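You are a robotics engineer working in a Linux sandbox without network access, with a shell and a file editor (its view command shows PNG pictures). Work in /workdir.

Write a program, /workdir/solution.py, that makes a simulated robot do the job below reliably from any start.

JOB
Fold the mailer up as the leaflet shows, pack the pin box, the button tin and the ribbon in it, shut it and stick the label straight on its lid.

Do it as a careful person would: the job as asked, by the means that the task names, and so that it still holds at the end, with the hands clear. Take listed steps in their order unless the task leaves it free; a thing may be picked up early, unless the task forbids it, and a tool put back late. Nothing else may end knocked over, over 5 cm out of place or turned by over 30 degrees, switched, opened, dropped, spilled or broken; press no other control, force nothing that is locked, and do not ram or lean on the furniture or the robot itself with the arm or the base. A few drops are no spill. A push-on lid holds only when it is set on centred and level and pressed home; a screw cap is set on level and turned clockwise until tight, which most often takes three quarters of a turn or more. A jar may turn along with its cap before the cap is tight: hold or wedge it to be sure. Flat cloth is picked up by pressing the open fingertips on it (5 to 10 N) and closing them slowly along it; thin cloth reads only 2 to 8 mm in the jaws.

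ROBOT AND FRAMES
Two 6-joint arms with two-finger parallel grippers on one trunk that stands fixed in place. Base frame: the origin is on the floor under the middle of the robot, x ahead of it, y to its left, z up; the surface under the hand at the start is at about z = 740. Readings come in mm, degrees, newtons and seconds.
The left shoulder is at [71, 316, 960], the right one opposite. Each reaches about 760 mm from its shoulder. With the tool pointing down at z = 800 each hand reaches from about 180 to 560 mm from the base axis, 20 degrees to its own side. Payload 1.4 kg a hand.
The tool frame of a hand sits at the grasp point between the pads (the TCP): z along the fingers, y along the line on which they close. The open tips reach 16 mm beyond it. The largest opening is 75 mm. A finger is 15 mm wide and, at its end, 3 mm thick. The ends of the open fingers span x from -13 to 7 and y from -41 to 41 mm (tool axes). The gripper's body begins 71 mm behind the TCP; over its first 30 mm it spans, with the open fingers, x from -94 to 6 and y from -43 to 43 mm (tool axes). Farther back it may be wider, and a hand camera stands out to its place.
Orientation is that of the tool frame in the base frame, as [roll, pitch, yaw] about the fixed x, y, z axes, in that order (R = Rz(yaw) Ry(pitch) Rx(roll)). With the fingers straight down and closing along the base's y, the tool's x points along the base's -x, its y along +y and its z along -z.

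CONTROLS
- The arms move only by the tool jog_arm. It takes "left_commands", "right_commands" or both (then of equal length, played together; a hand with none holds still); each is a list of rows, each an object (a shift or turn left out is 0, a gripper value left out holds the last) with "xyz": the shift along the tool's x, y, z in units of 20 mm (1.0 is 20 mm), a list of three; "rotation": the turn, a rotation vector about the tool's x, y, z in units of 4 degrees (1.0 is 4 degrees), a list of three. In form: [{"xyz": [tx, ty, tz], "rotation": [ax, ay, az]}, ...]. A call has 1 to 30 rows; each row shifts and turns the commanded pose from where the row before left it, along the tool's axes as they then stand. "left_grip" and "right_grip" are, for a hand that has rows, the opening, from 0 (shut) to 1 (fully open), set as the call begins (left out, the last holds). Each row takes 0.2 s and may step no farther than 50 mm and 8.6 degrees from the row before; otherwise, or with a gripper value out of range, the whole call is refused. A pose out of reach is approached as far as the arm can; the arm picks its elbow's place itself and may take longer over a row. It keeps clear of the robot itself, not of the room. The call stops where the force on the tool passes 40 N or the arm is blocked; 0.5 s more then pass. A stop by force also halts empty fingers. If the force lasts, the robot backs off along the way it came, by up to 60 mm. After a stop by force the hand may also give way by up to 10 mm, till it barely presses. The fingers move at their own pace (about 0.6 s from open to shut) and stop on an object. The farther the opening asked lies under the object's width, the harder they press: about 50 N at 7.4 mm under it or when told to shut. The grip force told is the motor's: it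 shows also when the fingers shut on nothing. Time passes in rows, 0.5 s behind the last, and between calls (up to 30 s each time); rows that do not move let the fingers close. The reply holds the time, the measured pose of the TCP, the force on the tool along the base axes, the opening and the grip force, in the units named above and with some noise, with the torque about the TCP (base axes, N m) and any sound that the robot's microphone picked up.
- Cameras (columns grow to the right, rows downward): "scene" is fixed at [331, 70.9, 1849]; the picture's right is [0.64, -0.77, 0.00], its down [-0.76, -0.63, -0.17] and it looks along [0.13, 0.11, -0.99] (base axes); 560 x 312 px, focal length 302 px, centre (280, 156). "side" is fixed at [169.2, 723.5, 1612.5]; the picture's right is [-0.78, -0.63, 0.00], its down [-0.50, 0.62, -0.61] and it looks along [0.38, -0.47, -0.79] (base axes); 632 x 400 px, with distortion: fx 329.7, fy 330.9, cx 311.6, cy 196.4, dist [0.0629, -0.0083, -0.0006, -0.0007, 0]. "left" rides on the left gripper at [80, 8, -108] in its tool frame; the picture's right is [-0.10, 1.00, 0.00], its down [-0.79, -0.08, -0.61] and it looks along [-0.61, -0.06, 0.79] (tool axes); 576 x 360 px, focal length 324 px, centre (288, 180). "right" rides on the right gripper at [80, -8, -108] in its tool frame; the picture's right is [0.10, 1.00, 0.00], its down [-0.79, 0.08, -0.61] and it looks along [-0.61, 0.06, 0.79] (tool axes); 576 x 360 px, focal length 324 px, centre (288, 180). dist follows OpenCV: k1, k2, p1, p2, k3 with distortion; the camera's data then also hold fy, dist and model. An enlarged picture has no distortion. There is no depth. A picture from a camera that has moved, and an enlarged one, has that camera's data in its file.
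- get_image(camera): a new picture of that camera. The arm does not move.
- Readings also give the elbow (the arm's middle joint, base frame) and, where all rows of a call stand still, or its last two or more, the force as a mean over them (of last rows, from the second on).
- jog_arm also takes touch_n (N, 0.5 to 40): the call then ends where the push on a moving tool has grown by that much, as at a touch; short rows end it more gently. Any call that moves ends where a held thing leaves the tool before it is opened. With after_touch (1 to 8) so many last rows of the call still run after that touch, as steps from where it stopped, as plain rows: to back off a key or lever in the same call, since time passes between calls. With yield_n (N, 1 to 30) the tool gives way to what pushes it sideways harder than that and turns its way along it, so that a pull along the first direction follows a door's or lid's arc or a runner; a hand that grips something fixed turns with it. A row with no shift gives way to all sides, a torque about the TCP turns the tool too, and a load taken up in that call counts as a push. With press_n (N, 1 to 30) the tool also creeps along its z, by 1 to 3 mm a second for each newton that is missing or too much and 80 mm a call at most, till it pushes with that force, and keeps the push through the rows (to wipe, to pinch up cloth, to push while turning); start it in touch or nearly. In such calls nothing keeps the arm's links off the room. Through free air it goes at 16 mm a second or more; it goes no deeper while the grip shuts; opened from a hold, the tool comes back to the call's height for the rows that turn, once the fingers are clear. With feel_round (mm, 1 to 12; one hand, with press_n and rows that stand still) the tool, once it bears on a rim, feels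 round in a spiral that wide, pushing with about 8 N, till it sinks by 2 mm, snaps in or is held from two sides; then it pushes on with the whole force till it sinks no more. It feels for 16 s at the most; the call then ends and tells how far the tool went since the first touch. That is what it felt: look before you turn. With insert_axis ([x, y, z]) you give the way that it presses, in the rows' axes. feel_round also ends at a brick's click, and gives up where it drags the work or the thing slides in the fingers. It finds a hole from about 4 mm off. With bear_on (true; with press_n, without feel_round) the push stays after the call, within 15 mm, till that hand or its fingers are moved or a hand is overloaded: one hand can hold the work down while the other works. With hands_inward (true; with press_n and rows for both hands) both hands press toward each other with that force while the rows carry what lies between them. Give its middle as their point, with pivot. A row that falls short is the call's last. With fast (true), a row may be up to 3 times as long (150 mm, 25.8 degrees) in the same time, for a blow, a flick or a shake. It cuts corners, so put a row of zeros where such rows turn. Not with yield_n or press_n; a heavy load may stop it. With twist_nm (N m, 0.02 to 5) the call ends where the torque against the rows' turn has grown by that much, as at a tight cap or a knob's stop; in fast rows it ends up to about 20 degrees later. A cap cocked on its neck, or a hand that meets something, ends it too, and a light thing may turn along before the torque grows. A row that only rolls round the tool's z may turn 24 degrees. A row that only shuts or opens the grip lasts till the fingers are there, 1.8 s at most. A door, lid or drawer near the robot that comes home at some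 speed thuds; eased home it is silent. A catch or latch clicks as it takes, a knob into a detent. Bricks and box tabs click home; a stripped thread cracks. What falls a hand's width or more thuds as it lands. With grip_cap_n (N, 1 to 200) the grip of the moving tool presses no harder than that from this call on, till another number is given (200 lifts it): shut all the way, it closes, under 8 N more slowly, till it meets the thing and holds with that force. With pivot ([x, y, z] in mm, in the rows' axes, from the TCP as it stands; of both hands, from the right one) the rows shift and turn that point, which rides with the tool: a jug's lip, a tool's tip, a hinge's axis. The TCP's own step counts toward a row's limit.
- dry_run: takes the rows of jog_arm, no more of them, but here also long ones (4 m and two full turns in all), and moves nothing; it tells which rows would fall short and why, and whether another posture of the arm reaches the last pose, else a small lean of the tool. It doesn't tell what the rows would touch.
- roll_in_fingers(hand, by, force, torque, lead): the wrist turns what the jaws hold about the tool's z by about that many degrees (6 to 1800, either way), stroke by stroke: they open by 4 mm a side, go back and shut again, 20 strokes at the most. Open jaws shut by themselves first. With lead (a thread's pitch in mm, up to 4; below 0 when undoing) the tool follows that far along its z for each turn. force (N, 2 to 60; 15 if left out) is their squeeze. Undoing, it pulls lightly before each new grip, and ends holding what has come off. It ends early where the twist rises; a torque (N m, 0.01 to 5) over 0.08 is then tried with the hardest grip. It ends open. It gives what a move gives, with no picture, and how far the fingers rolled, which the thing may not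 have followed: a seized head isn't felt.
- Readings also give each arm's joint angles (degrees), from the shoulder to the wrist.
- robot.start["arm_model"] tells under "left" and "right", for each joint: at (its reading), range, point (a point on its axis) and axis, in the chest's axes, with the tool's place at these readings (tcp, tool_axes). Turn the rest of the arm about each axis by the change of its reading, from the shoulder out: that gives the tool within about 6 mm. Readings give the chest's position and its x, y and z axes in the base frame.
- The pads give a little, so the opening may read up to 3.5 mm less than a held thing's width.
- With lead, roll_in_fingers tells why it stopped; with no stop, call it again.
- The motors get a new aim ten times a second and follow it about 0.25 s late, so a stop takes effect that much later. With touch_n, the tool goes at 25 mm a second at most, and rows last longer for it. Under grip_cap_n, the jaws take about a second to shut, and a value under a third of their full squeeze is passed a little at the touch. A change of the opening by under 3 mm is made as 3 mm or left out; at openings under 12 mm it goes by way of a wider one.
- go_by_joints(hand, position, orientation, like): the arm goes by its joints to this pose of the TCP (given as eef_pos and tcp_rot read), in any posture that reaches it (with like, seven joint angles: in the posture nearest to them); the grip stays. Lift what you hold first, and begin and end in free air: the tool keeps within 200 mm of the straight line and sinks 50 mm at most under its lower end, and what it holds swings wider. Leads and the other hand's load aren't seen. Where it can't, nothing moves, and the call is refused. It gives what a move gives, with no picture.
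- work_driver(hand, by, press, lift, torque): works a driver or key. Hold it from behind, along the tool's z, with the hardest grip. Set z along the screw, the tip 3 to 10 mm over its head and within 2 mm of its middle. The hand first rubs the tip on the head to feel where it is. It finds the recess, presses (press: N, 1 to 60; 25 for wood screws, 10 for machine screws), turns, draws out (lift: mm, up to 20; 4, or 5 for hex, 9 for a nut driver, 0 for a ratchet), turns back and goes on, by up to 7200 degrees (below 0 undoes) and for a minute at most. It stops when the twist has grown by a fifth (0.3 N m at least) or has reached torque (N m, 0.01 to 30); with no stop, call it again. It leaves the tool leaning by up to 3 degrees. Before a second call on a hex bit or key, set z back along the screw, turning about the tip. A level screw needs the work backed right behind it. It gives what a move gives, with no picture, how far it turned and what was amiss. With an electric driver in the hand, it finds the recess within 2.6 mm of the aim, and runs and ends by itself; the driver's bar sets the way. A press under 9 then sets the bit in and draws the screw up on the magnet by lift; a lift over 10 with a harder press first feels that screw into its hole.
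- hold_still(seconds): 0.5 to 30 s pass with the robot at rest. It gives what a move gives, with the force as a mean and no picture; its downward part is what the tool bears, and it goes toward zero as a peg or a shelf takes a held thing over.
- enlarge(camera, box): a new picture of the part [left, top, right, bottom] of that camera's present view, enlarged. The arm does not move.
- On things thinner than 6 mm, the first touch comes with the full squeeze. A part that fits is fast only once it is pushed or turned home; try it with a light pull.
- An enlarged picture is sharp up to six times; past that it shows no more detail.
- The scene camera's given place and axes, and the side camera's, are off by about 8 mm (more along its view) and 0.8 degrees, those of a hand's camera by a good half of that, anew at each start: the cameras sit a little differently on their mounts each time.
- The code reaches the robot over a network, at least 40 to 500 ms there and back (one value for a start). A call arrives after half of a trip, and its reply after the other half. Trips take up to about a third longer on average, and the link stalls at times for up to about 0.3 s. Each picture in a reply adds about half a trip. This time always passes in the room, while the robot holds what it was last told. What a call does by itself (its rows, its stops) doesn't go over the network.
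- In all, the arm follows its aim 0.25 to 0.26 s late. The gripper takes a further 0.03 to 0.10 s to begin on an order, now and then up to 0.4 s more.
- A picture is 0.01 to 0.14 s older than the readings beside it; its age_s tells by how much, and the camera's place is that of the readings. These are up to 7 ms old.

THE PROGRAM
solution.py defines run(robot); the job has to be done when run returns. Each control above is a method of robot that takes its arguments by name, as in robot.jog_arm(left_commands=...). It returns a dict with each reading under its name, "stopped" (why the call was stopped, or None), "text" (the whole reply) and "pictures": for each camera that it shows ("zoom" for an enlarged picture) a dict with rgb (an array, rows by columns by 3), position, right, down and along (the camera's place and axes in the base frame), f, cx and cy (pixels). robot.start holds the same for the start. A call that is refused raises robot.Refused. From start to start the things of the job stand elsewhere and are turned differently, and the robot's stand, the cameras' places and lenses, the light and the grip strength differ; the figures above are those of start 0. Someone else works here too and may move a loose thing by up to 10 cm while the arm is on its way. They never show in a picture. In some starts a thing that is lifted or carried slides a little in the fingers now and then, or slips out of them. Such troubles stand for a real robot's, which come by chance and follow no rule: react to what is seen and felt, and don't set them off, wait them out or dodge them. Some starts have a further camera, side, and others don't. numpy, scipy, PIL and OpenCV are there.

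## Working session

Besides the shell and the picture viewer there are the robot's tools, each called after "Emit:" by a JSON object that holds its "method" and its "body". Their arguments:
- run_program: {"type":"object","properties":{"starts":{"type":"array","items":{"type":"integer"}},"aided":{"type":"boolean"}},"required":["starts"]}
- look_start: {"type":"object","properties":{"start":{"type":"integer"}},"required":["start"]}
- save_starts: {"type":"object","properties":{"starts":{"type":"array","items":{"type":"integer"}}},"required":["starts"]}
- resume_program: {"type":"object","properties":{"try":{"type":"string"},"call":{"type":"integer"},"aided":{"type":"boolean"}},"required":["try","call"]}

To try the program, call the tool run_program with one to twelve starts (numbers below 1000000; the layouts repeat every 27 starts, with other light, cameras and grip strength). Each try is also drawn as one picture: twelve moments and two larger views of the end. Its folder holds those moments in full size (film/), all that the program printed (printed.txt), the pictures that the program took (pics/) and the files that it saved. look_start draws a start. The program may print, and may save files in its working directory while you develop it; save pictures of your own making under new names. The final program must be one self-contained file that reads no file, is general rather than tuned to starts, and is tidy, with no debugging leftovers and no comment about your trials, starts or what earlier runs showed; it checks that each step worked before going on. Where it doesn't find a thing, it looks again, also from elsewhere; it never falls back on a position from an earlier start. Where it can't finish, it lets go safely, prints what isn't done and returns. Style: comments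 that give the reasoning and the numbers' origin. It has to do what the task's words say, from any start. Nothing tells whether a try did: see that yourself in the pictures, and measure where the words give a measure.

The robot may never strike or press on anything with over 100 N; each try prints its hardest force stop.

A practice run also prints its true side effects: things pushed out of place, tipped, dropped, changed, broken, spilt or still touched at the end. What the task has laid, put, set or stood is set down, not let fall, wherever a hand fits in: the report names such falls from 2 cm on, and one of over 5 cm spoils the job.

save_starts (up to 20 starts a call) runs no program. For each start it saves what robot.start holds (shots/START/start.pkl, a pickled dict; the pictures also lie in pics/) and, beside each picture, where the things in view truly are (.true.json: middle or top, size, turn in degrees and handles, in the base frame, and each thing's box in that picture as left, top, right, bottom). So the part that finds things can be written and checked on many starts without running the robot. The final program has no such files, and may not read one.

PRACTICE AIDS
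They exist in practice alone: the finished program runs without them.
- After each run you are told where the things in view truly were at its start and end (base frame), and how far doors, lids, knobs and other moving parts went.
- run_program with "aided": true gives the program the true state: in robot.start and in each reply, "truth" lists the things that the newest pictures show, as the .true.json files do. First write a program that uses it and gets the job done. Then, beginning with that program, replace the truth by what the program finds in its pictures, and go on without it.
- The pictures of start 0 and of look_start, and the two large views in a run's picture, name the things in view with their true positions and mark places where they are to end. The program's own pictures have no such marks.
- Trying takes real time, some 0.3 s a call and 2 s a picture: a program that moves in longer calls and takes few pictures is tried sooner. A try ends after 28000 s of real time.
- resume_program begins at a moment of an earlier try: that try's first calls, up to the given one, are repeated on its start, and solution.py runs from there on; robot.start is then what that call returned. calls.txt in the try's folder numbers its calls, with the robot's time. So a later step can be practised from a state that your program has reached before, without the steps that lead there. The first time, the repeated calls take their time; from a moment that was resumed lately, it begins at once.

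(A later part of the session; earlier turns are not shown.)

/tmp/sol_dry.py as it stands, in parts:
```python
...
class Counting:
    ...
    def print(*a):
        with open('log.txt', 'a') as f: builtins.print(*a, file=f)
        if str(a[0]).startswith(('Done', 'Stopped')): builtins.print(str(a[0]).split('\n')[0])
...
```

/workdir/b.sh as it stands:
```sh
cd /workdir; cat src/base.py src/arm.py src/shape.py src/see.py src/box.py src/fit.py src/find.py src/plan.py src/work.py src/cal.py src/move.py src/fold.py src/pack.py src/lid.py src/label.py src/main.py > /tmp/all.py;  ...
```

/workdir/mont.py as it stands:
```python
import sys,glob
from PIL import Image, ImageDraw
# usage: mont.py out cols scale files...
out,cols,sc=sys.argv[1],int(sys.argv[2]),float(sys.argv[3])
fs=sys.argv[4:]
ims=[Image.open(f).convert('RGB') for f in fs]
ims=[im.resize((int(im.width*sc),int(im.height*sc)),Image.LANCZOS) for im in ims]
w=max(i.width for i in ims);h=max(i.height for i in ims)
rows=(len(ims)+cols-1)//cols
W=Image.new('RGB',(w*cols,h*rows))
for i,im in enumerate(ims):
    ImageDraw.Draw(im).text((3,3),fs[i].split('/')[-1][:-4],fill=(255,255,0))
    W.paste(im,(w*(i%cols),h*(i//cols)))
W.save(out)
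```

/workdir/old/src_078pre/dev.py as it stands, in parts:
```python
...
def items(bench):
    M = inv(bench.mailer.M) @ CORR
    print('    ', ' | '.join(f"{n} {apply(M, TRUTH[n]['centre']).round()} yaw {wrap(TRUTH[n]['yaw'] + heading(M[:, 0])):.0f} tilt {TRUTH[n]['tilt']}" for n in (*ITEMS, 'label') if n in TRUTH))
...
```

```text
truly, parts that move: mailer right front ear turns from 90 (shut) to 0 (open) degrees: -0 at the start, -0.1 to 147.3 on the way, 89.4 at the end; mailer right inner wall turns from 90 (shut) to 0 (open) degrees: -0 at the start, -0 to 135.3 on the way, 85.6 at the end; mailer right wall top turns from 90 (shut) to 0 (open) degrees: -0 at the start, -0 to 95.4 on the way, 93.7 at the end; mailer right outer wall turns from 90 (shut) to 0 (open) degrees: -0 at the start, -0.1 to 90.5 on the way, 89.6 at the end; mailer left front ear turns from 90 (shut) to 0 (open) degrees: -0 at the start, -18.2 to 144.5 on the way, 89.4 at the end; mailer front wall turns from 90 (shut) to 0 (open) degrees: 0 at the start, -0.9 to 125.2 on the way, 89.2 at the end; mailer right back ear turns from 90 (shut) to 0 (open) degrees: 0 at the start, -47.2 to 142.5 on the way, 89.4 at the end; mailer left outer wall turns from 90 (shut) to 0 (open) degrees: -0 at the start, -0.1 to 90.5 on the way, 89.6 at the end
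Done: the mailer is folded, packed, shut and labelled.

start 2033: the program ran to its end; ended at 2440 s after 1322 calls; force stops 0; side effects: none; picture: runs/105_start2033/film.png
truly, at the start (base frame, mm): mailer middle [356.0, 19.0, 741.0], turned -120.0 degrees; pin box middle [529.0, 301.0, 756.0], turned 80.0 degrees; mailer inside top [359.0, 17.0, 743.0], turned -120.0 degrees; button tin middle [604.0, 280.0, 756.0], turned 62.0 degrees; ribbon middle [454.0, 323.0, 756.0], turned 94.0 degrees; label middle [413.0, -328.0, 815.0], turned -117.0 degrees; mailer right front ear middle [232.0, -37.0, 741.0], turned to -0.0 degrees (shut 90.0, open 0.0); mailer right outer wall middle [293.0, -88.0, 741.0], turned to -0.0 degrees (shut 90.0, open 0.0); mailer right wall top middle [276.0, -117.0, 741.0], turned to 0.0 degrees (shut 90.0, open 0.0); mailer right inner wall middle [260.0, -145.0, 741.0], turned to 0.0 degrees (shut 90.0, open 0.0); mailer right back ear middle [367.0, -116.0, 741.0], turned to 0.0 degrees (shut 90.0, open 0.0); mailer front wall middle [287.0, 59.0, 741.0], turned to -0.0 degrees (shut 90.0, open 0.0); mailer back wall middle [425.0, -21.0, 741.0], turned to 0.0 degrees (shut 90.0, open 0.0); mailer right lid wing middle [439.0, -150.0, 741.0], turned to 0.0 degrees (shut 90.0, open 0.0); mailer left front ear middle [345.0, 155.0, 741.0], turned to -0.0 degrees (shut 90.0, open 0.0); mailer lid middle [492.0, -60.0, 741.0], turned to -0.0 degrees (shut 90.0, open 0.0)
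truly, at the end (base frame, mm): mailer middle [442.0, 137.0, 741.0], turned -87.0 degrees; pin box middle [445.0, 87.0, 751.0], turned 173.0 degrees; mailer inside top [446.0, 137.0, 743.0], turned -87.0 degrees; button tin middle [460.0, 142.0, 751.0], turned 138.0 degrees; ribbon middle [429.0, 183.0, 751.0], turned 161.0 degrees; label middle [440.0, 138.0, 802.0], turned -86.0 degrees; label feeder middle [451.0, -348.0, 777.0], turned -117.0 degrees; mailer left wall top middle [438.0, 227.0, 802.0], turned to 93.2 degrees (shut 90.0, open 0.0); mailer left front ear middle [410.0, 226.0, 771.0], turned to 89.4 degrees (shut 90.0, open 0.0); mailer left outer wall middle [438.0, 231.0, 772.0], turned to 89.6 degrees (shut 90.0, open 0.0); mailer left inner wall middle [438.0, 223.0, 772.0], turned to 86.2 degrees (shut 90.0, open 0.0); mailer left lid wing middle [440.0, 217.0, 778.0], turned to 95.5 degrees (shut 90.0, open 0.0); mailer left back ear middle [465.0, 229.0, 770.0], turned to 89.4 degrees (shut 90.0, open 0.0); parts board middle [529.0, 301.0, 744.0], turned 74.0 degrees; mailer lid middle [443.0, 137.0, 800.0], turned to 91.5 degrees (shut 90.0, open 0.0); mailer front wall middle [393.0, 135.0, 772.0], turned to 89.2 degrees (shut 90.0, open 0.0)
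truly, parts that move: mailer right front ear turns from 90 (shut) to 0 (open) degrees: -0 at the start, -23.2 to 150.2 on the way, 89.4 at the end; mailer right outer wall turns from 90 (shut) to 0 (open) degrees: -0 at the start, -0.1 to 90.5 on the way, 89.6 at the end; mailer right wall top turns from 90 (shut) to 0 (open) degrees: 0 at the start, 0 to 95 on the way, 93.3 at the end; mailer right inner wall turns from 90 (shut) to 0 (open) degrees: 0 at the start, -0.3 to 132.4 on the way, 86 at the end; mailer right back ear turns from 90 (shut) to 0 (open) degrees: 0 at the start, -47.1 to 142.2 on the way, 89.4 at the end; mailer front wall turns from 90 (shut) to 0 (open) degrees: -0 at the start, -0 to 129.5 on the way, 89.2 at the end; mailer back wall turns from 90 (shut) to 0 (open) degrees: 0 at the start, 0 to 148.8 on the way, 91.3 at the end; mailer right lid wing turns from 90 (shut) to 0 (open) degrees: 0 at the start, -0.2 to 160.9 on the way, 95 at the end
Done: the mailer is folded, packed, shut and labelled.

start 2046: the program ran to its end; ended at 2308 s after 1076 calls; force stops 0; side effects: none; picture: runs/105_start2046/film.png
truly, at the start (base frame, mm): mailer middle [339.0, -5.0, 741.0], turned -98.0 degrees; pin box middle [589.0, 304.0, 756.0], turned 171.0 degrees; mailer inside top [343.0, -6.0, 743.0], turned -98.0 degrees; button tin middle [609.0, 380.0, 756.0], turned 153.0 degrees; ribbon middle [569.0, 229.0, 756.0], turned -175.0 degrees; label middle [474.0, -345.0, 815.0], turned -128.0 degrees; mailer right outer wall middle [322.0, -128.0, 741.0], turned to -0.0 degrees (shut 90.0, open 0.0); mailer right wall top middle [318.0, -162.0, 741.0], turned to -0.0 degrees (shut 90.0, open 0.0); mailer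 left inner wall middle [366.0, 184.0, 741.0], turned to -0.0 degrees (shut 90.0, open 0.0); mailer right front ear middle [247.0, -105.0, 741.0], turned to -0.0 degrees (shut 90.0, open 0.0); mailer right back ear middle [401.0, -126.0, 741.0], turned to 0.0 degrees (shut 90.0, open 0.0); mailer left wall top middle [361.0, 151.0, 741.0], turned to -0.0 degrees (shut 90.0, open 0.0); mailer right inner wall middle [313.0, -194.0, 741.0], turned to -0.0 degrees (shut 90.0, open 0.0); mailer front wall middle [261.0, 5.0, 741.0], turned to 0.0 degrees (shut 90.0, open 0.0); mailer back wall middle [418.0, -16.0, 741.0], turned to -0.0 degrees (shut 90.0, open 0.0); mailer left outer wall middle [357.0, 117.0, 741.0], turned to -0.0 degrees (shut 90.0, open 0.0)
truly, at the end (base frame, mm): mailer middle [437.0, 116.0, 741.0], turned -82.0 degrees; pin box middle [438.0, 67.0, 751.0], turned -176.0 degrees; mailer inside top [441.0, 116.0, 743.0], turned -82.0 degrees; button tin middle [462.0, 117.0, 751.0], turned -122.0 degrees; ribbon middle [427.0, 163.0, 751.0], turned -84.0 degrees; label middle [439.0, 115.0, 802.0], turned -81.0 degrees; mailer left wall top middle [425.0, 205.0, 802.0], turned to 93.6 degrees (shut 90.0, open 0.0); label feeder middle [507.0, -372.0, 777.0], turned -128.0 degrees; mailer left front ear middle [398.0, 201.0, 771.0], turned to 89.4 degrees (shut 90.0, open 0.0); mailer left outer wall middle [425.0, 209.0, 772.0], turned to 89.6 degrees (shut 90.0, open 0.0); mailer left inner wall middle [426.0, 201.0, 772.0], turned to 85.7 degrees (shut 90.0, open 0.0); mailer left lid wing middle [428.0, 195.0, 778.0], turned to 95.3 degrees (shut 90.0, open 0.0); mailer left back ear middle [452.0, 209.0, 770.0], turned to 89.4 degrees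 (shut 90.0, open 0.0); mailer lid middle [438.0, 116.0, 800.0], turned to 91.5 degrees (shut 90.0, open 0.0); parts board middle [589.0, 304.0, 744.0], turned 165.0 degrees; mailer front wall middle [388.0, 109.0, 772.0], turned to 89.2 degrees (shut 90.0, open 0.0)
truly, parts that move: mailer right outer wall turns from 90 (shut) to 0 (open) degrees: -0 at the start, -0.1 to 90.4 on the way, 89.6 at the end; mailer right wall top turns from 90 (shut) to 0 (open) degrees: -0 at the start, -1.4 to 95 on the way, 94.6 at the end; mailer left inner wall turns from 90 (shut) to 0 (open) degrees: -0 at the start, -0 to 131.3 on the way, 85.7 at the end; mailer right front ear turns from 90 (shut) to 0 (open) degrees: -0 at the start, -28.9 to 144.8 on the way, 89.4 at the end; mailer right back ear turns from 90 (shut) to 0 (open) degrees: 0 at the start, -48 to 141.8 on the way, 89.4 at the end; mailer left wall top turns from 90 (shut) to 0 (open) degrees: -0 at the start, -0 to 95.1 on the way, 93.6 at the end; mailer right inner wall turns from 90 (shut) to 0 (open) degrees: -0 at the start, -0 to 109.3 on the way, 84.7 at the end; mailer front wall turns from 90 (shut) to 0 (open) degrees: 0 at the start, -0.1 to 128.7 on the way, 89.2 at the end
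Done: the mailer is folded, packed, shut and labelled.

start 2048: the program ran to its end; ended at 2089 s after 1069 calls; force stops 1, the hardest at 40 N; side effects: none; picture: runs/105_start2048/film.png
truly, at the start (base frame, mm): mailer middle [416.0, 38.0, 741.0], turned -100.0 degrees; pin box middle [428.0, 415.0, 756.0], turned 110.0 degrees; mailer inside top [420.0, 37.0, 743.0], turned -100.0 degrees; button tin middle [503.0, 434.0, 756.0], turned 92.0 degrees; ribbon middle [352.0, 397.0, 756.0], turned 124.0 degrees; label middle [557.0, -227.0, 815.0], turned -108.0 degrees; mailer right inner wall middle [383.0, -150.0, 741.0], turned to -0.0 degrees (shut 90.0, open 0.0); mailer right wall top middle [389.0, -117.0, 741.0], turned to -0.0 degrees (shut 90.0, open 0.0); parts board middle [428.0, 415.0, 744.0], turned 104.0 degrees; label feeder middle [598.0, -240.0, 777.0], turned -108.0 degrees; mailer right outer wall middle [395.0, -84.0, 741.0], turned to -0.0 degrees (shut 90.0, open 0.0); mailer right front ear middle [320.0, -58.0, 741.0], turned to -0.0 degrees (shut 90.0, open 0.0); mailer right back ear middle [474.0, -85.0, 741.0], turned to 0.0 degrees (shut 90.0, open 0.0); mailer right lid wing middle [553.0, -91.0, 741.0], turned to 0.0 degrees (shut 90.0, open 0.0)
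truly, at the end (base frame, mm): mailer middle [396.0, 63.0, 741.0], turned -94.0 degrees; pin box middle [387.0, 13.0, 751.0], turned -9.0 degrees; mailer inside top [400.0, 62.0, 743.0], turned -94.0 degrees; button tin middle [415.0, 62.0, 751.0], turned 159.0 degrees; ribbon middle [388.0, 109.0, 751.0], turned -166.0 degrees; label middle [395.0, 62.0, 802.0], turned -93.0 degrees; parts board middle [429.0, 416.0, 744.0], turned 104.0 degrees; mailer left wall top middle [402.0, 153.0, 802.0], turned to 93.5 degrees (shut 90.0, open 0.0); mailer left front ear middle [374.0, 154.0, 771.0], turned to 89.4 degrees (shut 90.0, open 0.0); mailer left outer wall middle [402.0, 156.0, 772.0], turned to 89.6 degrees (shut 90.0, open 0.0); mailer right wall top middle [390.0, -27.0, 802.0], turned to 94.1 degrees (shut 90.0, open 0.0); mailer left inner wall middle [402.0, 149.0, 772.0], turned to 85.9 degrees (shut 90.0, open 0.0); mailer left lid wing middle [403.0, 143.0, 778.0], turned to 92.8 degrees (shut 90.0, open 0.0); mailer left back ear middle [429.0, 151.0, 770.0], turned to 89.4 degrees (shut 90.0, open 0.0); label feeder middle [598.0, -240.0, 777.0], turned -108.0 degrees; mailer right outer wall middle [390.0, -31.0, 772.0], turned to 89.6 degrees (shut 90.0, open 0.0)
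truly, parts that move: mailer right inner wall turns from 90 (shut) to 0 (open) degrees: -0 at the start, -0 to 104.3 on the way, 85.2 at the end; mailer right wall top turns from 90 (shut) to 0 (open) degrees: -0 at the start, -1.1 to 95 on the way, 94.1 at the end; mailer right outer wall turns from 90 (shut) to 0 (open) degrees: -0 at the start, -0.2 to 90.4 on the way, 89.6 at the end; mailer right front ear turns from 90 (shut) to 0 (open) degrees: -0 at the start, -0 to 145.4 on the way, 89.4 at the end; mailer right back ear turns from 90 (shut) to 0 (open) degrees: 0 at the start, -20.8 to 146.5 on the way, 89.4 at the end; mailer right lid wing turns from 90 (shut) to 0 (open) degrees: 0 at the start, -2.3 to 162.6 on the way, 96.2 at the end; mailer left inner wall turns from 90 (shut) to 0 (open) degrees: -0 at the start, -0 to 136.9 on the way, 85.9 at the end; mailer left front ear turns from 90 (shut) to 0 (open) degrees: -0 at the start, -5.5 to 151.3 on the way, 89.4 at the end
Done: the mailer is folded, packed, shut and labelled.
```

```bash
cd /workdir; tail -22 runs/105_start2045/calls.txt | tr '\n' ';'; echo; tail -22 runs/105_start2041/calls.txt | tr '\n' ';'; echo; tail -130 runs/105_start2050/calls.txt | awk '{printf "%s:%d%s ", $1,$2,substr($4,1,1)}'; echo; ls runs/105_start2050/film; python3 mont.py m1.png 2 1 runs/105_start2045/film/11_* runs/105_start2041/film/11_* runs/105_start2050/film/10_* runs/105_start2050/film/11_*
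```

```text
1321 2365.4 s jog_arm;1322 2370.8 s jog_arm;1323 2375.4 s jog_arm;1324 2376.7 s jog_arm;1325 2377.5 s go_by_joints;1326 2378.3 s go_by_joints;1327 2379.5 s jog_arm;1328 2381.7 s jog_arm;1329 2382.9 s jog_arm;1330 2384.9 s jog_arm;1331 2386.0 s go_by_joints;1332 2393.2 s jog_arm;1333 2395.3 s jog_arm;1334 2396.6 s jog_arm;1335 2398.2 s jog_arm;1336 2399.0 s go_by_joints;1337 2399.8 s go_by_joints;1338 2407.1 s jog_arm;1339 2409.3 s jog_arm;1340 2410.5 s jog_arm;1341 2412.5 s jog_arm;1342 2413.5 s go_by_joints;
1094 2057.2 s jog_arm;1095 2058.3 s jog_arm;1096 2059.4 s jog_arm;1097 2064.9 s jog_arm;1098 2069.6 s jog_arm;1099 2070.9 s jog_arm;1100 2071.9 s go_by_joints;1101 2072.8 s go_by_joints;1102 2074.1 s jog_arm;1103 2076.4 s jog_arm;1104 2077.7 s jog_arm;1105 2079.8 s jog_arm;1106 2080.9 s go_by_joints;1107 2092.3 s jog_arm;1108 2094.6 s jog_arm;1109 2095.9 s jog_arm;1110 2097.8 s jog_arm;1111 2099.0 s go_by_joints;1112 2106.6 s jog_arm;1113 2108.8 s jog_arm;1114 2110.2 s jog_arm;1115 2112.5 s jog_arm;
729:1318j 730:1319j 731:1320j 732:1321j 733:1322j 734:1325j 735:1326j 736:1327j 737:1329j 738:1330j 739:1336h 740:1339j 741:1340j 742:1343j 743:1346j 744:1350j 745:1352j 746:1354j 747:1354e 748:1355e 749:1355e 750:1359j 751:1361j 752:1361e 753:1361e 754:1363j 755:1364j 756:1365j 757:1367j 758:1368j 759:1371j 760:1375j 761:1376j 762:1377j 763:1378j 764:1379j 765:1380j 766:1381j 767:1384j 768:1385j 769:1386j 770:1387j 771:1388j 772:1389j 773:1390j 774:1391j 775:1398h 776:1401j 777:1402j 778:1405j 779:1408j 780:1411j 781:1414j 782:1416j 783:1416e 784:1416e 785:1416e 786:1420j 787:1423j 788:1423e 789:1423e 790:1425j 791:1426j 792:1427j 793:1428j 794:1429j 795:1430j 796:1431j 797:1432j 798:1436j 799:1439j 800:1440j 801:1441j 802:1442j 803:1443j 804:1444j 805:1445j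 806:1449j 807:1450j 808:1451j 809:1452j 810:1453j 811:1454j 812:1460h 813:1463j 814:1465j 815:1467j 816:1470j 817:1474j 818:1476j 819:1478j 820:1478e 821:1478e 822:1479e 823:1483j 824:1485j 825:1485e 826:1485e 827:1487j 828:1488j 829:1489j 830:1490j 831:1491j 832:1492j 833:1493j 834:1495j 835:1498j 836:1501j 837:1503j 838:1504j 839:1505j 840:1506j 841:1507j 842:1508j 843:1511j 844:1512j 845:1513j 846:1514j 847:1515j 848:1522h 849:1525j 850:1526j 851:1528j 852:1532j 853:1535j 854:1538j 855:1540j 856:1540e 857:1540e 858:1540e 
00_0s.png
01_37s.png
02_87s.png
03_130s.png
04_196s.png
05_323s.png
06_478s.png
07_606s.png
08_786s.png
09_1025s.png
10_1264s.png
11_1541s.png
```

View /workdir/m1.png

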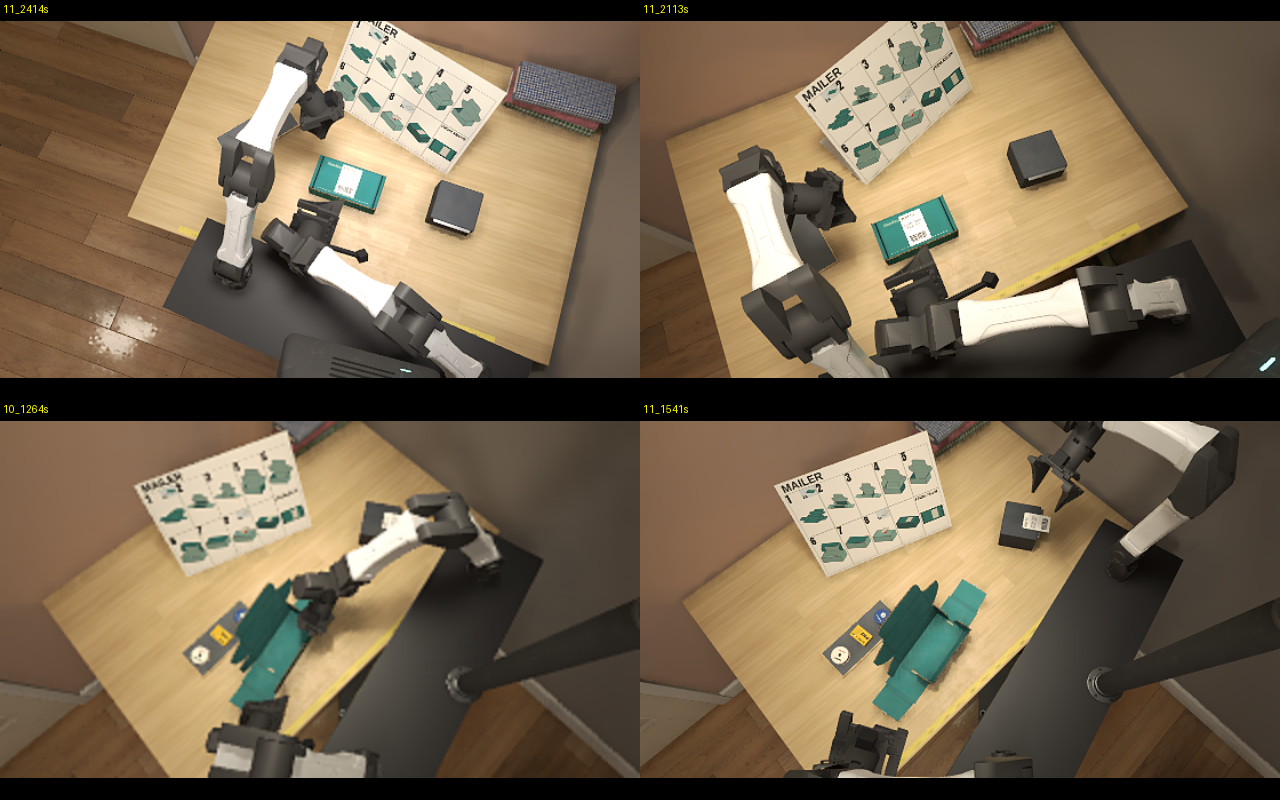

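```bash
cd /workdir && sed -n 100,220p src/arm.py; sed -n 18,96p src/plan.py; sed -n 180,245p src/work.py; sed -n 355,460p src/work.py
```

```text
        if len(q) > 6:
            q, self.push = q[:6], q[6:]
        self.lead = np.clip(self.lead + 6 * (q - self.aim_q), -STICK, STICK)
        self.aim_q = q
        return self.send(fast)

    def strained(self, q, push, contact):
        """The angles to aim the soft joints at, so that they stand at q and push with that force."""
        T, ax, pt = self.chain.joints(q)
        return q + cross(ax, apply(T, TIP * Z + contact) - pt) @ push / 1000 * (np.degrees(1 / STIFF) + GIVE)

    def force_for(self, shift):
        """By how much the push has to grow to shift a free fingertip that far."""
        T, ax, pt = self.chain.joints(self.q)
        J = cross(ax, apply(T, TIP * Z + self.contact) - pt)
        return np.linalg.solve(J.T / STIFF @ J / 1000, shift)

    def send(self, fast=False):
        self.wanted = self.strained(self.aim_q, self.push, self.contact)
        T = self.chain.fk(np.clip(self.wanted + self.lead, self.chain.lo + 0.3, self.chain.hi - 0.3))
        d, a = gap(self.sent, T)
        T = between(self.sent, T, min(1, (3 if fast else 1) / max(d / 49.5, a / 8.5, 0.1)))
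        D, self.sent = inv(self.sent) @ T, T
        return {'xyz': (D[:3, 3] / 20).tolist(), 'rotation': (np.degrees(rotvec(D[:3, :3])) / 4).tolist()}


class Body:
    """Both arms and the cameras."""

    def __init__(self, robot):
        self.robot = robot
        self.left, self.right = Arm('left', robot.start), Arm('right', robot.start)
        self.arms = (self.left, self.right)
        self.overhead = Picture(robot.start['pictures']['scene']).T
        self.heard = ''

    def other(self, arm):
        return self.left if arm is self.right else self.right

    def take(self, reply):
        for arm in self.arms:
            arm.read(reply)
        self.heard += ''.join(line for line in reply['text'].splitlines() if line.startswith('heard'))
        return reply

    def play(self, paths, **options):
        """Run the paths {arm: motor angles} together.

        Card that springs out of the jaws stops a call, and so may the jolt when it gives under a push; then go on."""
        n, first, jolts = max(map(len, paths.values())), 0, 0
        while first < n:
            args, last = dict(options), min(n, first + 30)
            for arm, path in paths.items():
                args[arm.name + '_commands'] = [arm.row(path[min(i, len(path) - 1)], options.get('fast')) for i in range(first, last)]
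                args[arm.name + '_grip'] = arm.grip
            reply = self.take(self.robot.jog_arm(**args))
            stop = re.search(r'row (\d+) \((\w+) hand\): the (held thing|force)', reply['text'])
            jolts += bool(stop) and stop[3] == 'force'
            if stop and (stop[3] != 'force' or jolts < 3 and np.linalg.norm(getattr(self, stop[2]).push) > 10):
                self.anchor(*self.arms)
                paths = {arm: paths.get(arm, [arm.aim_q]) for arm in self.arms}
                last, n = first + int(stop[1]) - 1, n + 2
            elif reply['stopped'] or 'out of reach' in reply['text']:
                self.anchor(*self.arms)
                for arm in self.arms:
                    arm.resync()
                raise Trouble('an arm was stopped on its way')
            first = last

    def anchor(self, *arms):
        """After a stop the robot aims at wherever it was just then. Rows are relative, so give it a known aim."""
        for arm in arms:
            arm.sent = arm.reading
            with contextlib.suppress(self.robot.Refused):       # as it is when the arms are very near each other
                self.take(self.robot.go_by_joints(hand=arm.name, position=arm.sent[:3, 3].tolist(), like=np.insert(arm.q, 2, 0).tolist(),
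                                                  orientation=Rot.from_matrix(arm.sent[:3, :3]).as_euler('xyz', degrees=True).tolist()))

    def wait(self, seconds=0.5):
        self.take(self.robot.hold_still(seconds=seconds))

    def settle(self, *arms, within=0.8):
        """In free air: work off what friction has left between the fingertips and their aim."""
        for _ in range(5):
            off = [arm for arm in arms if gap(arm.now, arm.aim)[0] > within]
            if not off:
                return
            for arm in off:
                miss = arm.aim_q - arm.q
                back = (miss * arm.lead < 0) & (np.abs(miss) > 0.07)
                arm.lead = np.clip(np.where(back, 0.8 * STICK * np.sign(miss), arm.lead + miss), -2.5, 2.5)
            self.take(self.robot.jog_arm(**{arm.name + '_commands': [arm.send(), {}] for arm in off}))

    def eye(self, camera):
        arm = getattr(self, camera, None)
        return arm.tool(arm.q) @ arm.mount if arm else self.overhead

    def look(self, camera, box=None):
        """A new picture, with the calibrated place of its camera."""
        arm = getattr(self, camera, None)
        if box is None:
            pic = Picture(self.robot.get_image(camera=camera)['pictures'][camera])
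        else:
            pic = Picture(self.robot.enlarge(camera=camera, box=[int(round(b)) for b in box])['pictures']['zoom'])
        if arm:
            pic.q = arm.q.copy()
        pic.T = self.eye(camera)
        pic.doubts = vec(2, 2, 2, 0.5, 0.5, 0.5) if arm else np.full(6, 1e-3)     # mm and degrees that the camera may be off
        return pic

    def close_up(self, camera, pts, margin=30):
        """An enlarged picture of these points and that many mm around them."""
        pic = Picture(self.robot.start['pictures'][camera])
        pic.T = self.eye(camera)
        px, pad = pic.pixels(pts), margin * pic.f / np.linalg.norm(pts.mean(0) - pic.T[:3, 3])
        half = pic.size * np.clip(((np.ptp(px, axis=0) / 2 + pad) / pic.size).max(), 1 / 12, 1 / 2)
        middle = np.clip((px.min(0) + px.max(0)) / 2, half, pic.size - half)
        return self.look(camera, np.r_[middle - half, middle + half])

class Space:
    """What one arm has to keep clear of: things {name: points}, the mailer and the other arm.

    Its fingers, but nothing else of it, may meet what is named in touch."""

    def __init__(self, things, mailer, ground, wall, touch, other):
        self.ground, self.wall, self.other = ground, wall, other
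        self.things = np.vstack([np.empty((0, 3))] + [pts for name, pts in things.items() if name not in touch])
        # Card that lies flat counts as table.
        self.card, self.touched = (pts[pts[:, 2] > TABLE + 5] for pts in map(mailer.points, (set(PANELS) - set(touch), set(PANELS) & set(touch))))
        self.touched = np.vstack([self.touched] + [pts for name, pts in things.items() if name in touch])

    def margins(self, shape):
        """Room to spare in mm, beyond what the errors of each kind of obstacle call for."""
        pts, radii = shape.points()
        behind = (shape.T[:3, 3] - pts) @ shape.T[:3, 2]
        out = {'trunk': 2 * (shape.from_trunk() - 8), 'table': (pts[:, 2] - radii - self.ground + np.interp(behind, [0, 70], [12, -3])).min(),
               'wall': (pts[:, 1] - radii).min() - self.wall + 10}
        if self.other:
            out['arm'] = (shape.from_arm(self.other) - 8) / 2       # in passing, the robot's own check wants twice the berth
        if len(self.things):
            out['things'] = min(shape.from_fingers(self.things).min(), shape.from_rest(self.things).min()) - 10
        if len(self.card):
            out['card'] = min(shape.from_fingers(self.card).min() - 1, shape.from_rest(self.card).min() - 4)
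        if len(self.touched):
            out['touched'] = shape.from_rest(self.touched).min() - 2
        return out

    def route(self, arm, goal, widths, blocked):
        """Motor angles from the arm's aim to the goal, around the blocked ones: two random trees are grown till they meet."""
        start, rng = arm.aim_q, np.random.default_rng(0)

        def spare_at(q):
            return min(self.margins(Shape(arm, q, widths[int(sweep(q - start) > sweep(q - goal))])).values())

        ends = [(q, min(spare_at(q), WIDE_BERTH) - 2) for q in (start, goal)]

        def free(a, b):
            n = int(sweep(b - a) / 12) + 1
            for i in rng.permutation(n):
                q = a + (b - a) * (i + 1) / n
                if spare_at(q) < min([WIDE_BERTH] + [spare + 0.08 * sweep(q - end) for end, spare in ends]) or any(
                        sweep(q - bad) < min(150, 0.8 * sweep(start - bad), 0.8 * sweep(goal - bad)) for bad in blocked):
                    return False
            return True

        trees, way = ([[start]], [[goal]]), [start, goal] if free(start, goal) else None
        for attempt in range(1500):
            if way:
                break
            mine, theirs = trees[attempt % 2], trees[1 - attempt % 2]
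            # Less of the second and third joints lifts the hand, and above the work there is mostly room.
            wish = start + (goal - start) * rng.uniform() + rng.normal(vec(0, -12, -8, 0, 0, 0), vec(20, 15, 20, 25, 25, 30))
            wish = np.clip(wish, arm.chain.lo + 4, arm.chain.hi - 4)
            branch = min(mine, key=lambda b: sweep(wish - b[-1]))
            q = branch[-1] + (wish - branch[-1]) * min(1, rng.uniform(30, 160) / sweep(wish - branch[-1]))
            if free(branch[-1], q):
                mine.append(branch + [q])
                link = min(theirs, key=lambda b: sweep(q - b[-1]))
                if free(q, link[-1]):
                    way = (mine[-1] + link[::-1])[::-1 if attempt % 2 else 1]
        if not way:
            raise Trouble(f'the {arm.name} arm finds no clear way')
        rows, i = [], 0
        while i < len(way) - 1:
            j = next(j for j in range(len(way) - 1, i, -1) if j == i + 1 or free(way[i], way[j]))
            n = int(max(sweep(way[j] - way[i]) / 36, np.abs(way[j] - way[i])[[0, 3, 4, 5]].sum() / 9)) + 1
            rows += list(np.linspace(way[i], way[j], n + 1)[1:])
            i = j
        return rows


WIDE_BERTH = 20


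def sweep(dq):
    """About how far the hand moves, in mm, when the joints turn by dq."""
    return np.linalg.norm(dq * vec(7, 7, 6, 4.5, 3.3, 2.2))
        return best_of(self.ranked(strokes, {self.body.other(arm): [Shape(arm, self.lookout(arm), 75)] for arm in self.body.arms}))

    def plan_pair(self, strokes, helpers):
        """One of the strokes, and one of helpers(other arm) to go with it."""
        best = NO_PLAN
        for score, stroke in self.ranked(strokes, {}, 4):
            if score < best[0] - 2:
                other = self.body.other(stroke.arm)
                best = best_of([best] + [(score + extra, stroke, helper) for extra, helper in self.ranked(helpers(other), {other: stroke.shapes})])
        return best

    # ------------------------------------------------------------------ free air

    def travel(self, arm, q, width, load=0, blocked=()):
        """To the posture q, clear of everything known. Empty jaws go to width on the way."""
        arm.load = load
        try:
            other = self.body.other(arm)
            rows = self.space(self.mailer, other=Shape(other, other.aim_q, other.width)).route(arm, q, (arm.width, width), blocked)
        finally:
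            arm.load = 0
        start, first = arm.aim_q, len(rows) if load else len(rows) // 2 * (abs(width - 75 * arm.grip) > 1)
        try:
            self.body.play({arm: rows[:first]})
            if not load:
                arm.grip = width / 75
                self.body.play({arm: rows[first:]}, grip_cap_n=200)
        except Trouble:     # it met something unseen, so only the way that it came is known to be clear
            reached = np.argmin([sweep(row - arm.q) for row in rows])
            self.body.play({arm: rows[:reached][::-1] + [start]})
            if len(blocked) > 1 or sweep(rows[reached] - q) < 50:
                raise
            self.travel(arm, q, width, load, (*blocked, rows[reached]))

    def approach(self, stroke, load=0):
        """To the stroke's first key."""
        key, self.latest = stroke.keys[0], stroke
        q, left = stroke.arm.solve(key.placed(self.mailer.M, stroke.side)[0])
        if left > 8:
            raise Trouble(f'the {stroke.arm.name} arm cannot reach its work')
        self.travel(stroke.arm, q, key.width, load)

    def lookout(self, arm):
        """High and to its own side, where an arm hides little from above and its camera sees the walls end on."""
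        y = max(0.6 * self.mailer.M[1, 3] - 490 * arm.side, self.wall + 65)
        return arm.watching(apply(self.mailer.M, (0, 30, 50)), vec(290, y, 1040))

    def parks(self, arm, *swings):
        """Postures with the hand drawn in high and swung inward by so many degrees, as far as there is room."""
        def roomy(q):
            margins = self.space(self.mailer).margins(Shape(arm, q, 75))
            return min(margins.values()) > 5 and (q[0] >= 0 or margins['wall'] > 80)     # the wall may run askew beside the trunk
        return list(filter(roomy, [vec(swing, -15, 105, 82, 90, 0) for swing in swings]))

    def rest(self, *arms):
        for arm in arms:
            q = self.lookout(arm)
            if sweep(q - arm.aim_q) > 45 or arm.grip < 1:
                self.travel(arm, q, 75)

    def back_off(self):
        """After a mishap: end every push, open the jaws a little and draw the hands back, the one that holds last."""
        holder, self.holder = self.holder, None
        for arm in sorted(self.body.arms, key=lambda arm: bool(holder) and arm is holder.arm):
            if arm.now[2, 3] < TABLE + 215:
                for rise in (0.3, 1, 3, 30):        # back along the fingers, or more steeply where the trunk is in that way
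        """A second look, with nothing in the way: what shows between the parts of an arm can pass for a thing."""
        seen = T
        for camera in self.viewpoints(T, thorough=False):
            seen = self.inspect(name, camera, T)
            if seen is not None:
                break
        return seen

    def find(self, name, likely=None, thorough=True):
        """A thing's pose: where it is likely to be, or else anywhere on the table or in the mailer."""
        def places(camera):
            if likely is not None:
                yield likely
            pic = self.body.look(camera)
            areas = [(self.standing(name, on_table(0, 0, 0)) @ pose(520 * X), (350, 750))]
            for F, reach in [(self.standing(name, self.mailer.M), (70, 35))] * (name in ITEMS) + areas:
                outline = Outline(name, pic, F)
                yield from map(outline.placed, outline.candidates(*reach))

        others = [T for T in map(self.where, set(ITEMS) - {name}) if T is not None]
        for camera in self.viewpoints(likely if likely is None else self.standing(name, likely), thorough):
            for place in places(camera):
                # The outline of one item can be taken for another's.
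                if place is likely or all(np.hypot(*(place - T)[:2, 3]) > 25 for T in others):
                    T = self.inspect(name, camera, self.standing(name, place), expected=place is likely)
                    if T is not None and place is not likely:
                        T = self.confirm(name, T)
                    if T is not None:
                        return T
        raise Trouble(f'the {name} is nowhere to be seen')

    def last_look(self, name, arm, T):
        """A thing's pose as the hand sees it that is about to take it at T. Someone may have moved it meanwhile."""
        seen = self.inspect(name, arm.name, T, 10, 12)
        missed, self.missed = self.missed, T if seen is None else None
        # If it was missed here before and has been found in the same place since, only this camera's view is poor.
        if seen is None and (missed is None or gap(missed, T)[0] > 5):
            raise Moved(f'the {name} was moved')
        return T if seen is None else seen

    def begin(self, stroke, load=0):
        """To the stroke's first key, with the other arm out of the way. Someone may have moved the mailer meanwhile."""
        other, planned = self.body.other(stroke.arm), self.mailer
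        self.rest(other)
        self.approach(stroke, load)
        off, _ = self.see(('scene', other.name))
        self.mailer = Mailer(self.mailer.M, planned.angles)
        if off > 10:
            raise Moved('the mailer was moved')
        self.mailer = planned

    # ------------------------------------------------------------------ at the work

    def rows(self, stroke, keys, mm=15, deg=6, fewest=1):
        """Motor angles and pushes along straight lines through the keys."""
        arm, self.latest = stroke.arm, stroke
        rows, A, q, push = [], arm.aim, arm.aim_q, arm.push
        for key in keys:
            B, next_push, arm.contact = key.placed(self.mailer.M, stroke.side)
            d, a = gap(A, B)
            n = int(max(d / mm, a / deg, np.linalg.norm(next_push - push) / 5, fewest) * 0.999) + 1
            for t in np.arange(1, n + 1) / n:
                q, left = arm.follow(between(A, B, t), q)
                if left > 0.5:
                    q, left = arm.follow(between(A, B, t), q, lever=50)     # at a joint's end the hand leans a little instead
                if left > 8:
                    raise Trouble(f'the {arm.name} arm cannot reach its work')
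                rows.append(np.r_[q, push + t * (next_push - push)])
            A, push = B, next_push
        return rows

    def go(self, stroke, *keys, mm=15, deg=6, squeeze=0, **options):
        """Through the keys in steps of that size, with the jaws as the first has them."""
        rows = self.rows(stroke, keys, mm, deg)
        stroke.arm.grip = max(0, keys[0].width - squeeze) / 75
        self.body.play({stroke.arm: rows}, **options)

    def poise(self, stroke, *keys, **options):
        """As go, but ending in free air and as exactly as the joints allow."""
        self.go(stroke, *keys, **options)
        self.body.settle(stroke.arm)

    def pinch(self, stroke, key):
        """Shut the jaws on card, which they read as 2 to 2.6 mm."""
        self.go(stroke, key, key, key, squeeze=CARD)
        if not 1 < stroke.arm.width < 6:
            raise Trouble(f'the {stroke.arm.name} jaws missed the card')

    def insist(self, stroke, *keys, within=3, **options):
        """As go, against card that pushes back: at each key the push grows till the fingertip is there. True if it is."""
        extra = np.zeros(3)
        for key in keys:
            for _ in range(6):
                self.go(stroke, *[key.moved(0, push=key.push + extra)] * 2, mm=8, **options)
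                frame = self.mailer.M[:3, :3] * vec(stroke.side, 1, 1)
                miss = (key.point - self.fingertip(stroke, key.finger)) * vec(0, 1, 1)
                if np.linalg.norm(miss) < within:
                    break
                extra += 0.8 * stroke.arm.force_for(frame @ miss) @ frame
                extra /= max(1, np.linalg.norm(extra) / 8)
            peek(self, f'{_} {key.point} {key.push + extra}', stroke, key.finger) #dev
            if np.linalg.norm(miss) > 3 * within:
                return False
        return True

    def fingertip(self, stroke, finger=0):
```

```bash
cd /workdir; cmp solution.py old/final_104.py; cat src/shape.py; sed -n 241,256p src/work.py; ./pv 3 0.9 105_start2050/856 105_start2050/857 105_start2050/858; cat > solution.py <<'E'
import pickle
def run(robot):
    print(robot.start['text'])
    pickle.dump({k: v for k, v in robot.start.items() if k != 'pictures'}, open('s.pkl', 'wb'))
    robot.get_image(camera='scene')
E
```

```text
# ---------------------------------------------------------------------------------------------- room that an arm takes
# Measured from pictures of one hand taken by the other. Tool axes, from the fingertips, in mm.

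FINGER_BACK = vec(0, 24, 44, 55, 68)        # distance behind the tip,
FINGER_HEEL = vec(-6, -26, -48, -62, -94)   # where its sloping edge lies there (the straight one is at x = 6),
FINGER_THICK = vec(3, 6.5, 12, 16, 22)      # and how thick it is
PALM = 79                                   # the fingers' carriers bridge the jaws this far behind the tips
PLATE = np.array([[x, y, z] for x in (-94, -44, 6) for y in (-43, 0, 43) for z in (-87, -104)])
LENS = vec(85, 0, -133)
AXLE = vec(-44, 0, -133)                    # the last joint's axis, where the camera's stalk sits on it
WRIST = vec(-44, 0, -182)


def outside(*beyond):
    """Distance from a solid, given how far points lie beyond each of its faces; below zero inside."""
    b = np.array(beyond)
    return np.sqrt((np.maximum(b, 0) ** 2).sum(0)) + np.minimum(b.max(0), 0)


class Shape:
    """An arm in one posture: wedges for the fingers, a slab for their rails and balls for the rest."""

    def __init__(self, arm, q, width):
        T, _, joint = arm.chain.joints(q + arm.bend(q))
        joint = apply(arm.base, joint)
        self.T, self.width, self.shoulder = arm.base @ T @ pose(TIP * Z), width, joint[0]
        lens, axle, wrist = apply(self.T, [LENS - 8 * arm.side * Y, AXLE, WRIST])
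        runs = [(lens, lens, 1, 17), (axle, lens, 8, 7), (axle, wrist, 3, 33), (joint[4], 1.35 * joint[4] - 0.35 * wrist, 2, 39),
                (joint[3], joint[3], 1, 44), (joint[3], joint[2], 7, 36), (joint[2], joint[1], 5, 42)]
        runs += [(self.T[:3, 3], apply(self.T, arm.load * Z), 3, 30)] if arm.load else []
        self.balls = np.vstack([np.linspace(a, b, n) for a, b, n, _ in runs])
        self.radii = np.concatenate([np.full(n, r) for _, _, n, r in runs])

    def corners(self):
        fingers = [np.c_[x + 0 * FINGER_BACK, s * (self.width / 2 + FINGER_THICK), -FINGER_BACK] for x in (FINGER_HEEL, 6) for s in (1, -1)]
        return apply(self.T, np.vstack(fingers + [PLATE]))

    def from_fingers(self, pts):
        x, y, z = apply(inv(self.T), pts).T
        y = np.abs(y) - self.width / 2
        return outside(np.maximum(-y, y - np.interp(-z, FINGER_BACK, FINGER_THICK)), np.maximum(z, -87 - z),
                       np.maximum(x - 6, 0.65 * (np.interp(-z, FINGER_BACK, FINGER_HEEL) - x)))

    def from_rest(self, pts):
        x, y, z = apply(inv(self.T), pts).T
        balls = np.sqrt(np.maximum((pts ** 2).sum(1)[:, None] + (self.balls ** 2).sum(1) - 2 * pts @ self.balls.T, 0)) - self.radii
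        return np.minimum(outside(np.abs(x + 44) - 50, np.abs(y) - 43, np.abs(z + 95.5) - 8.5), balls.min(1))

    def points(self):
        corners = self.corners()
        return np.vstack([corners, self.balls]), np.r_[np.zeros(len(corners)), self.radii]

    def from_arm(self, other):
        return min((np.minimum(a.from_fingers(pts), a.from_rest(pts)) - radii).min()
                   for a, (pts, radii) in ((self, other.points()), (other, self.points())))

    def from_trunk(self):
        """From the trunk's front and top, as dry runs tell them, and with the hand from the arms' bases and what is between."""
        pts, radii = self.points()
        x, y, z = pts[:, 0] - self.shoulder[0], np.abs(pts[:, 1]) - abs(self.shoulder[1]), pts[:, 2]
        bases = np.minimum(outside(np.hypot(x, y) - 70, z - 1030), outside(x, y)) - radii
        return min((outside(pts[:, 0] - 170, z - 865) - radii).min(), bases[:-12].min())

    def hides(self, point, eye):
        sight = np.linspace(point, eye, 60)
        return min(self.from_fingers(sight).min(), self.from_rest(sight).min()) < 45
        """After a mishap: end every push, open the jaws a little and draw the hands back, the one that holds last."""
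        holder, self.holder = self.holder, None
        for arm in sorted(self.body.arms, key=lambda arm: bool(holder) and arm is holder.arm):
            if arm.now[2, 3] < TABLE + 215:
                for rise in (0.3, 1, 3, 30):        # back along the fingers, or more steeply where the trunk is in that way
                    rows = [arm.q]
                    for mm in (0, 0, 0, 15, 30, 45, 60):
                        rows.append(arm.follow(shifted(arm.now, mm * unit(rise * Z - arm.now[:3, 2])), rows[-1], lever=60)[0])
                    if Shape(arm, rows[-1], arm.width).from_trunk() > 12:
                        break
                arm.push = np.zeros(3)
                with contextlib.suppress(Trouble):
                    self.body.play({arm: rows[:3]})
                    arm.grip = min(1, (arm.width + 14 * (arm.width > 1)) / 75)
                    self.body.play({arm: rows})
```

View /workdir/m1.png

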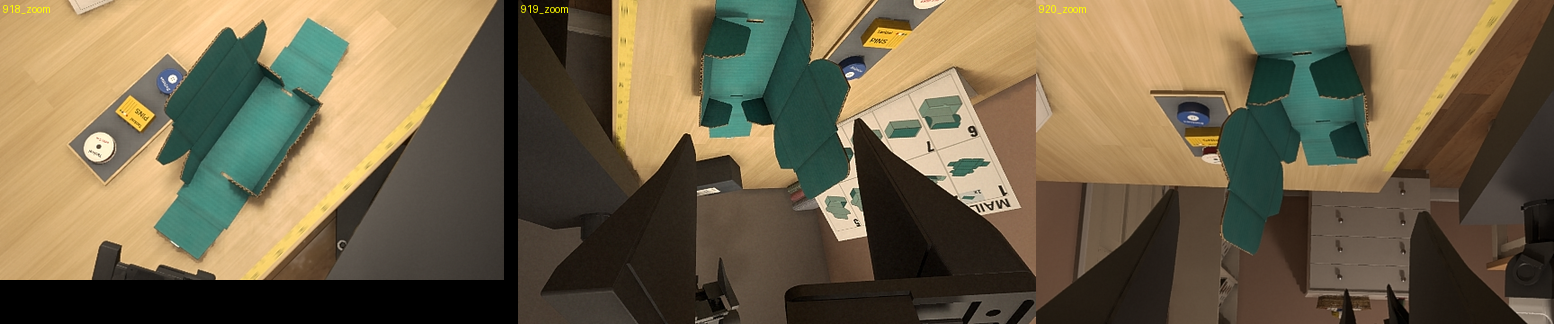

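Emit:
{"method": "resume_program", "body": {"try": "105_start2041", "call": 1099}}

```text
start 2041: the program ran to its end; ended at 2071 s after 1 calls; force stops 1, the hardest at 40 N; side effects: parcel label is still touched; picture: runs/106_start2041/film.png
truly, at the start (base frame, mm): mailer middle [300.0, 124.0, 741.0], turned -87.0 degrees; pin box middle [498.0, 427.0, 756.0], turned 108.0 degrees; mailer inside top [304.0, 124.0, 743.0], turned -87.0 degrees; button tin middle [574.0, 443.0, 756.0], turned 90.0 degrees; ribbon middle [422.0, 410.0, 756.0], turned 122.0 degrees; label middle [448.0, -204.0, 815.0], turned -91.0 degrees; mailer right outer wall middle [307.0, 0.0, 741.0], turned to -0.0 degrees (shut 90.0, open 0.0); mailer right front ear middle [228.0, 9.0, 741.0], turned to -0.0 degrees (shut 90.0, open 0.0); mailer right wall top middle [309.0, -33.0, 741.0], turned to -0.0 degrees (shut 90.0, open 0.0); mailer right inner wall middle [310.0, -66.0, 741.0], turned to -0.0 degrees (shut 90.0, open 0.0); mailer right back ear middle [384.0, 17.0, 741.0], turned to 0.0 degrees (shut 90.0, open 0.0); mailer front wall middle [221.0, 120.0, 741.0], turned to 0.0 degrees (shut 90.0, open 0.0); mailer back wall middle [380.0, 128.0, 741.0], turned to -0.0 degrees (shut 90.0, open 0.0); mailer right lid wing middle [463.0, 28.0, 741.0], turned to 0.0 degrees (shut 90.0, open 0.0); mailer lid middle [458.0, 132.0, 741.0], turned to -0.0 degrees (shut 90.0, open 0.0); mailer left front ear middle [217.0, 231.0, 741.0], turned to -0.0 degrees (shut 90.0, open 0.0)
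truly, at the end (base frame, mm): mailer middle [416.0, 153.0, 741.0], turned -86.0 degrees; pin box middle [414.0, 104.0, 751.0], turned 0.0 degrees; mailer inside top [420.0, 154.0, 743.0], turned -86.0 degrees; button tin middle [433.0, 154.0, 751.0], turned 139.0 degrees; ribbon middle [401.0, 197.0, 751.0], turned -157.0 degrees; label middle [415.0, 152.0, 803.0], turned -85.0 degrees; mailer lid middle [416.0, 153.0, 800.0], turned to 91.5 degrees (shut 90.0, open 0.0); mailer back wall middle [464.0, 157.0, 772.0], turned to 91.3 degrees (shut 90.0, open 0.0); mailer tuck flap middle [370.0, 150.0, 771.0], turned to 88.1 degrees (shut 90.0, open 0.0); mailer front wall middle [367.0, 150.0, 772.0], turned to 89.1 degrees (shut 90.0, open 0.0); mailer left lid wing middle [412.0, 233.0, 778.0], turned to 95.2 degrees (shut 90.0, open 0.0); mailer left wall top middle [409.0, 243.0, 802.0], turned to 94.3 degrees (shut 90.0, open 0.0); mailer left inner wall middle [410.0, 240.0, 772.0], turned to 85.1 degrees (shut 90.0, open 0.0); mailer left outer wall middle [409.0, 247.0, 772.0], turned to 89.6 degrees (shut 90.0, open 0.0); mailer left back ear middle [436.0, 245.0, 770.0], turned to 89.4 degrees (shut 90.0, open 0.0); mailer left front ear middle [381.0, 241.0, 771.0], turned to 89.4 degrees (shut 90.0, open 0.0)
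truly, parts that move: mailer right outer wall turns from 90 (shut) to 0 (open) degrees: -0 at the start, -1.9 to 90.5 on the way, 89.6 at the end; mailer right front ear turns from 90 (shut) to 0 (open) degrees: -0 at the start, -0 to 145.2 on the way, 89.4 at the end; mailer right wall top turns from 90 (shut) to 0 (open) degrees: -0 at the start, -0.7 to 95 on the way, 93.7 at the end; mailer right inner wall turns from 90 (shut) to 0 (open) degrees: -0 at the start, -0 to 131.5 on the way, 85.6 at the end; mailer right back ear turns from 90 (shut) to 0 (open) degrees: 0 at the start, -51.6 to 143.8 on the way, 89.4 at the end; mailer front wall turns from 90 (shut) to 0 (open) degrees: 0 at the start, 0 to 111.5 on the way, 89.1 at the end; mailer back wall turns from 90 (shut) to 0 (open) degrees: -0 at the start, -0 to 151.8 on the way, 91.3 at the end; mailer right lid wing turns from 90 (shut) to 0 (open) degrees: 0 at the start, 0 to 159 on the way, 94.2 at the end
time: 2070.9
left_eef_pos: [419.1, 163.9, 813.3]
left_tcp_rot: [-147.5, 33.3, 137.6]
left_force: [0.3, -0.4, 14.3]
left_moment: [-0.07, -0.04, -0.03]
left_width: 0.0
left_grip_force: 43.2
left_joint angles: [6.3, 36.8, 0.0, 101.6, 37.0, 45.0, -44.1]
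left_elbow: [237.0, 279.9, 1172.3]
right_eef_pos: [310.0, 160.5, 851.7]
right_tcp_rot: [-125.5, 9.2, -87.4]
right_force: [1.0, 0.5, -1.7]
right_moment: [0.03, 0.04, 0.01]
right_width: 10.3
right_grip_force: 0.0
right_joint angles: [76.8, 52.5, 0.0, 75.1, 23.9, 139.3, -24.3]
right_elbow: [112.1, -77.1, 1121.0]
right hand out of reach, approached as far as the arm can: row 3 (row 3: the arm would meet the other arm; short by 11.0 mm and 0.0 degrees)
right joints allow a turn about the tool's z of: [50.0, -90.0]
chest position: [-0.2, 0.1, 960.0]
chest axes: [[1.0, 0.0, 0.0002], [0.0, 1.0, 0.0001], [-0.0002, -0.0001, 1.0]]
stops so far: 1, the hardest at 40 N
```

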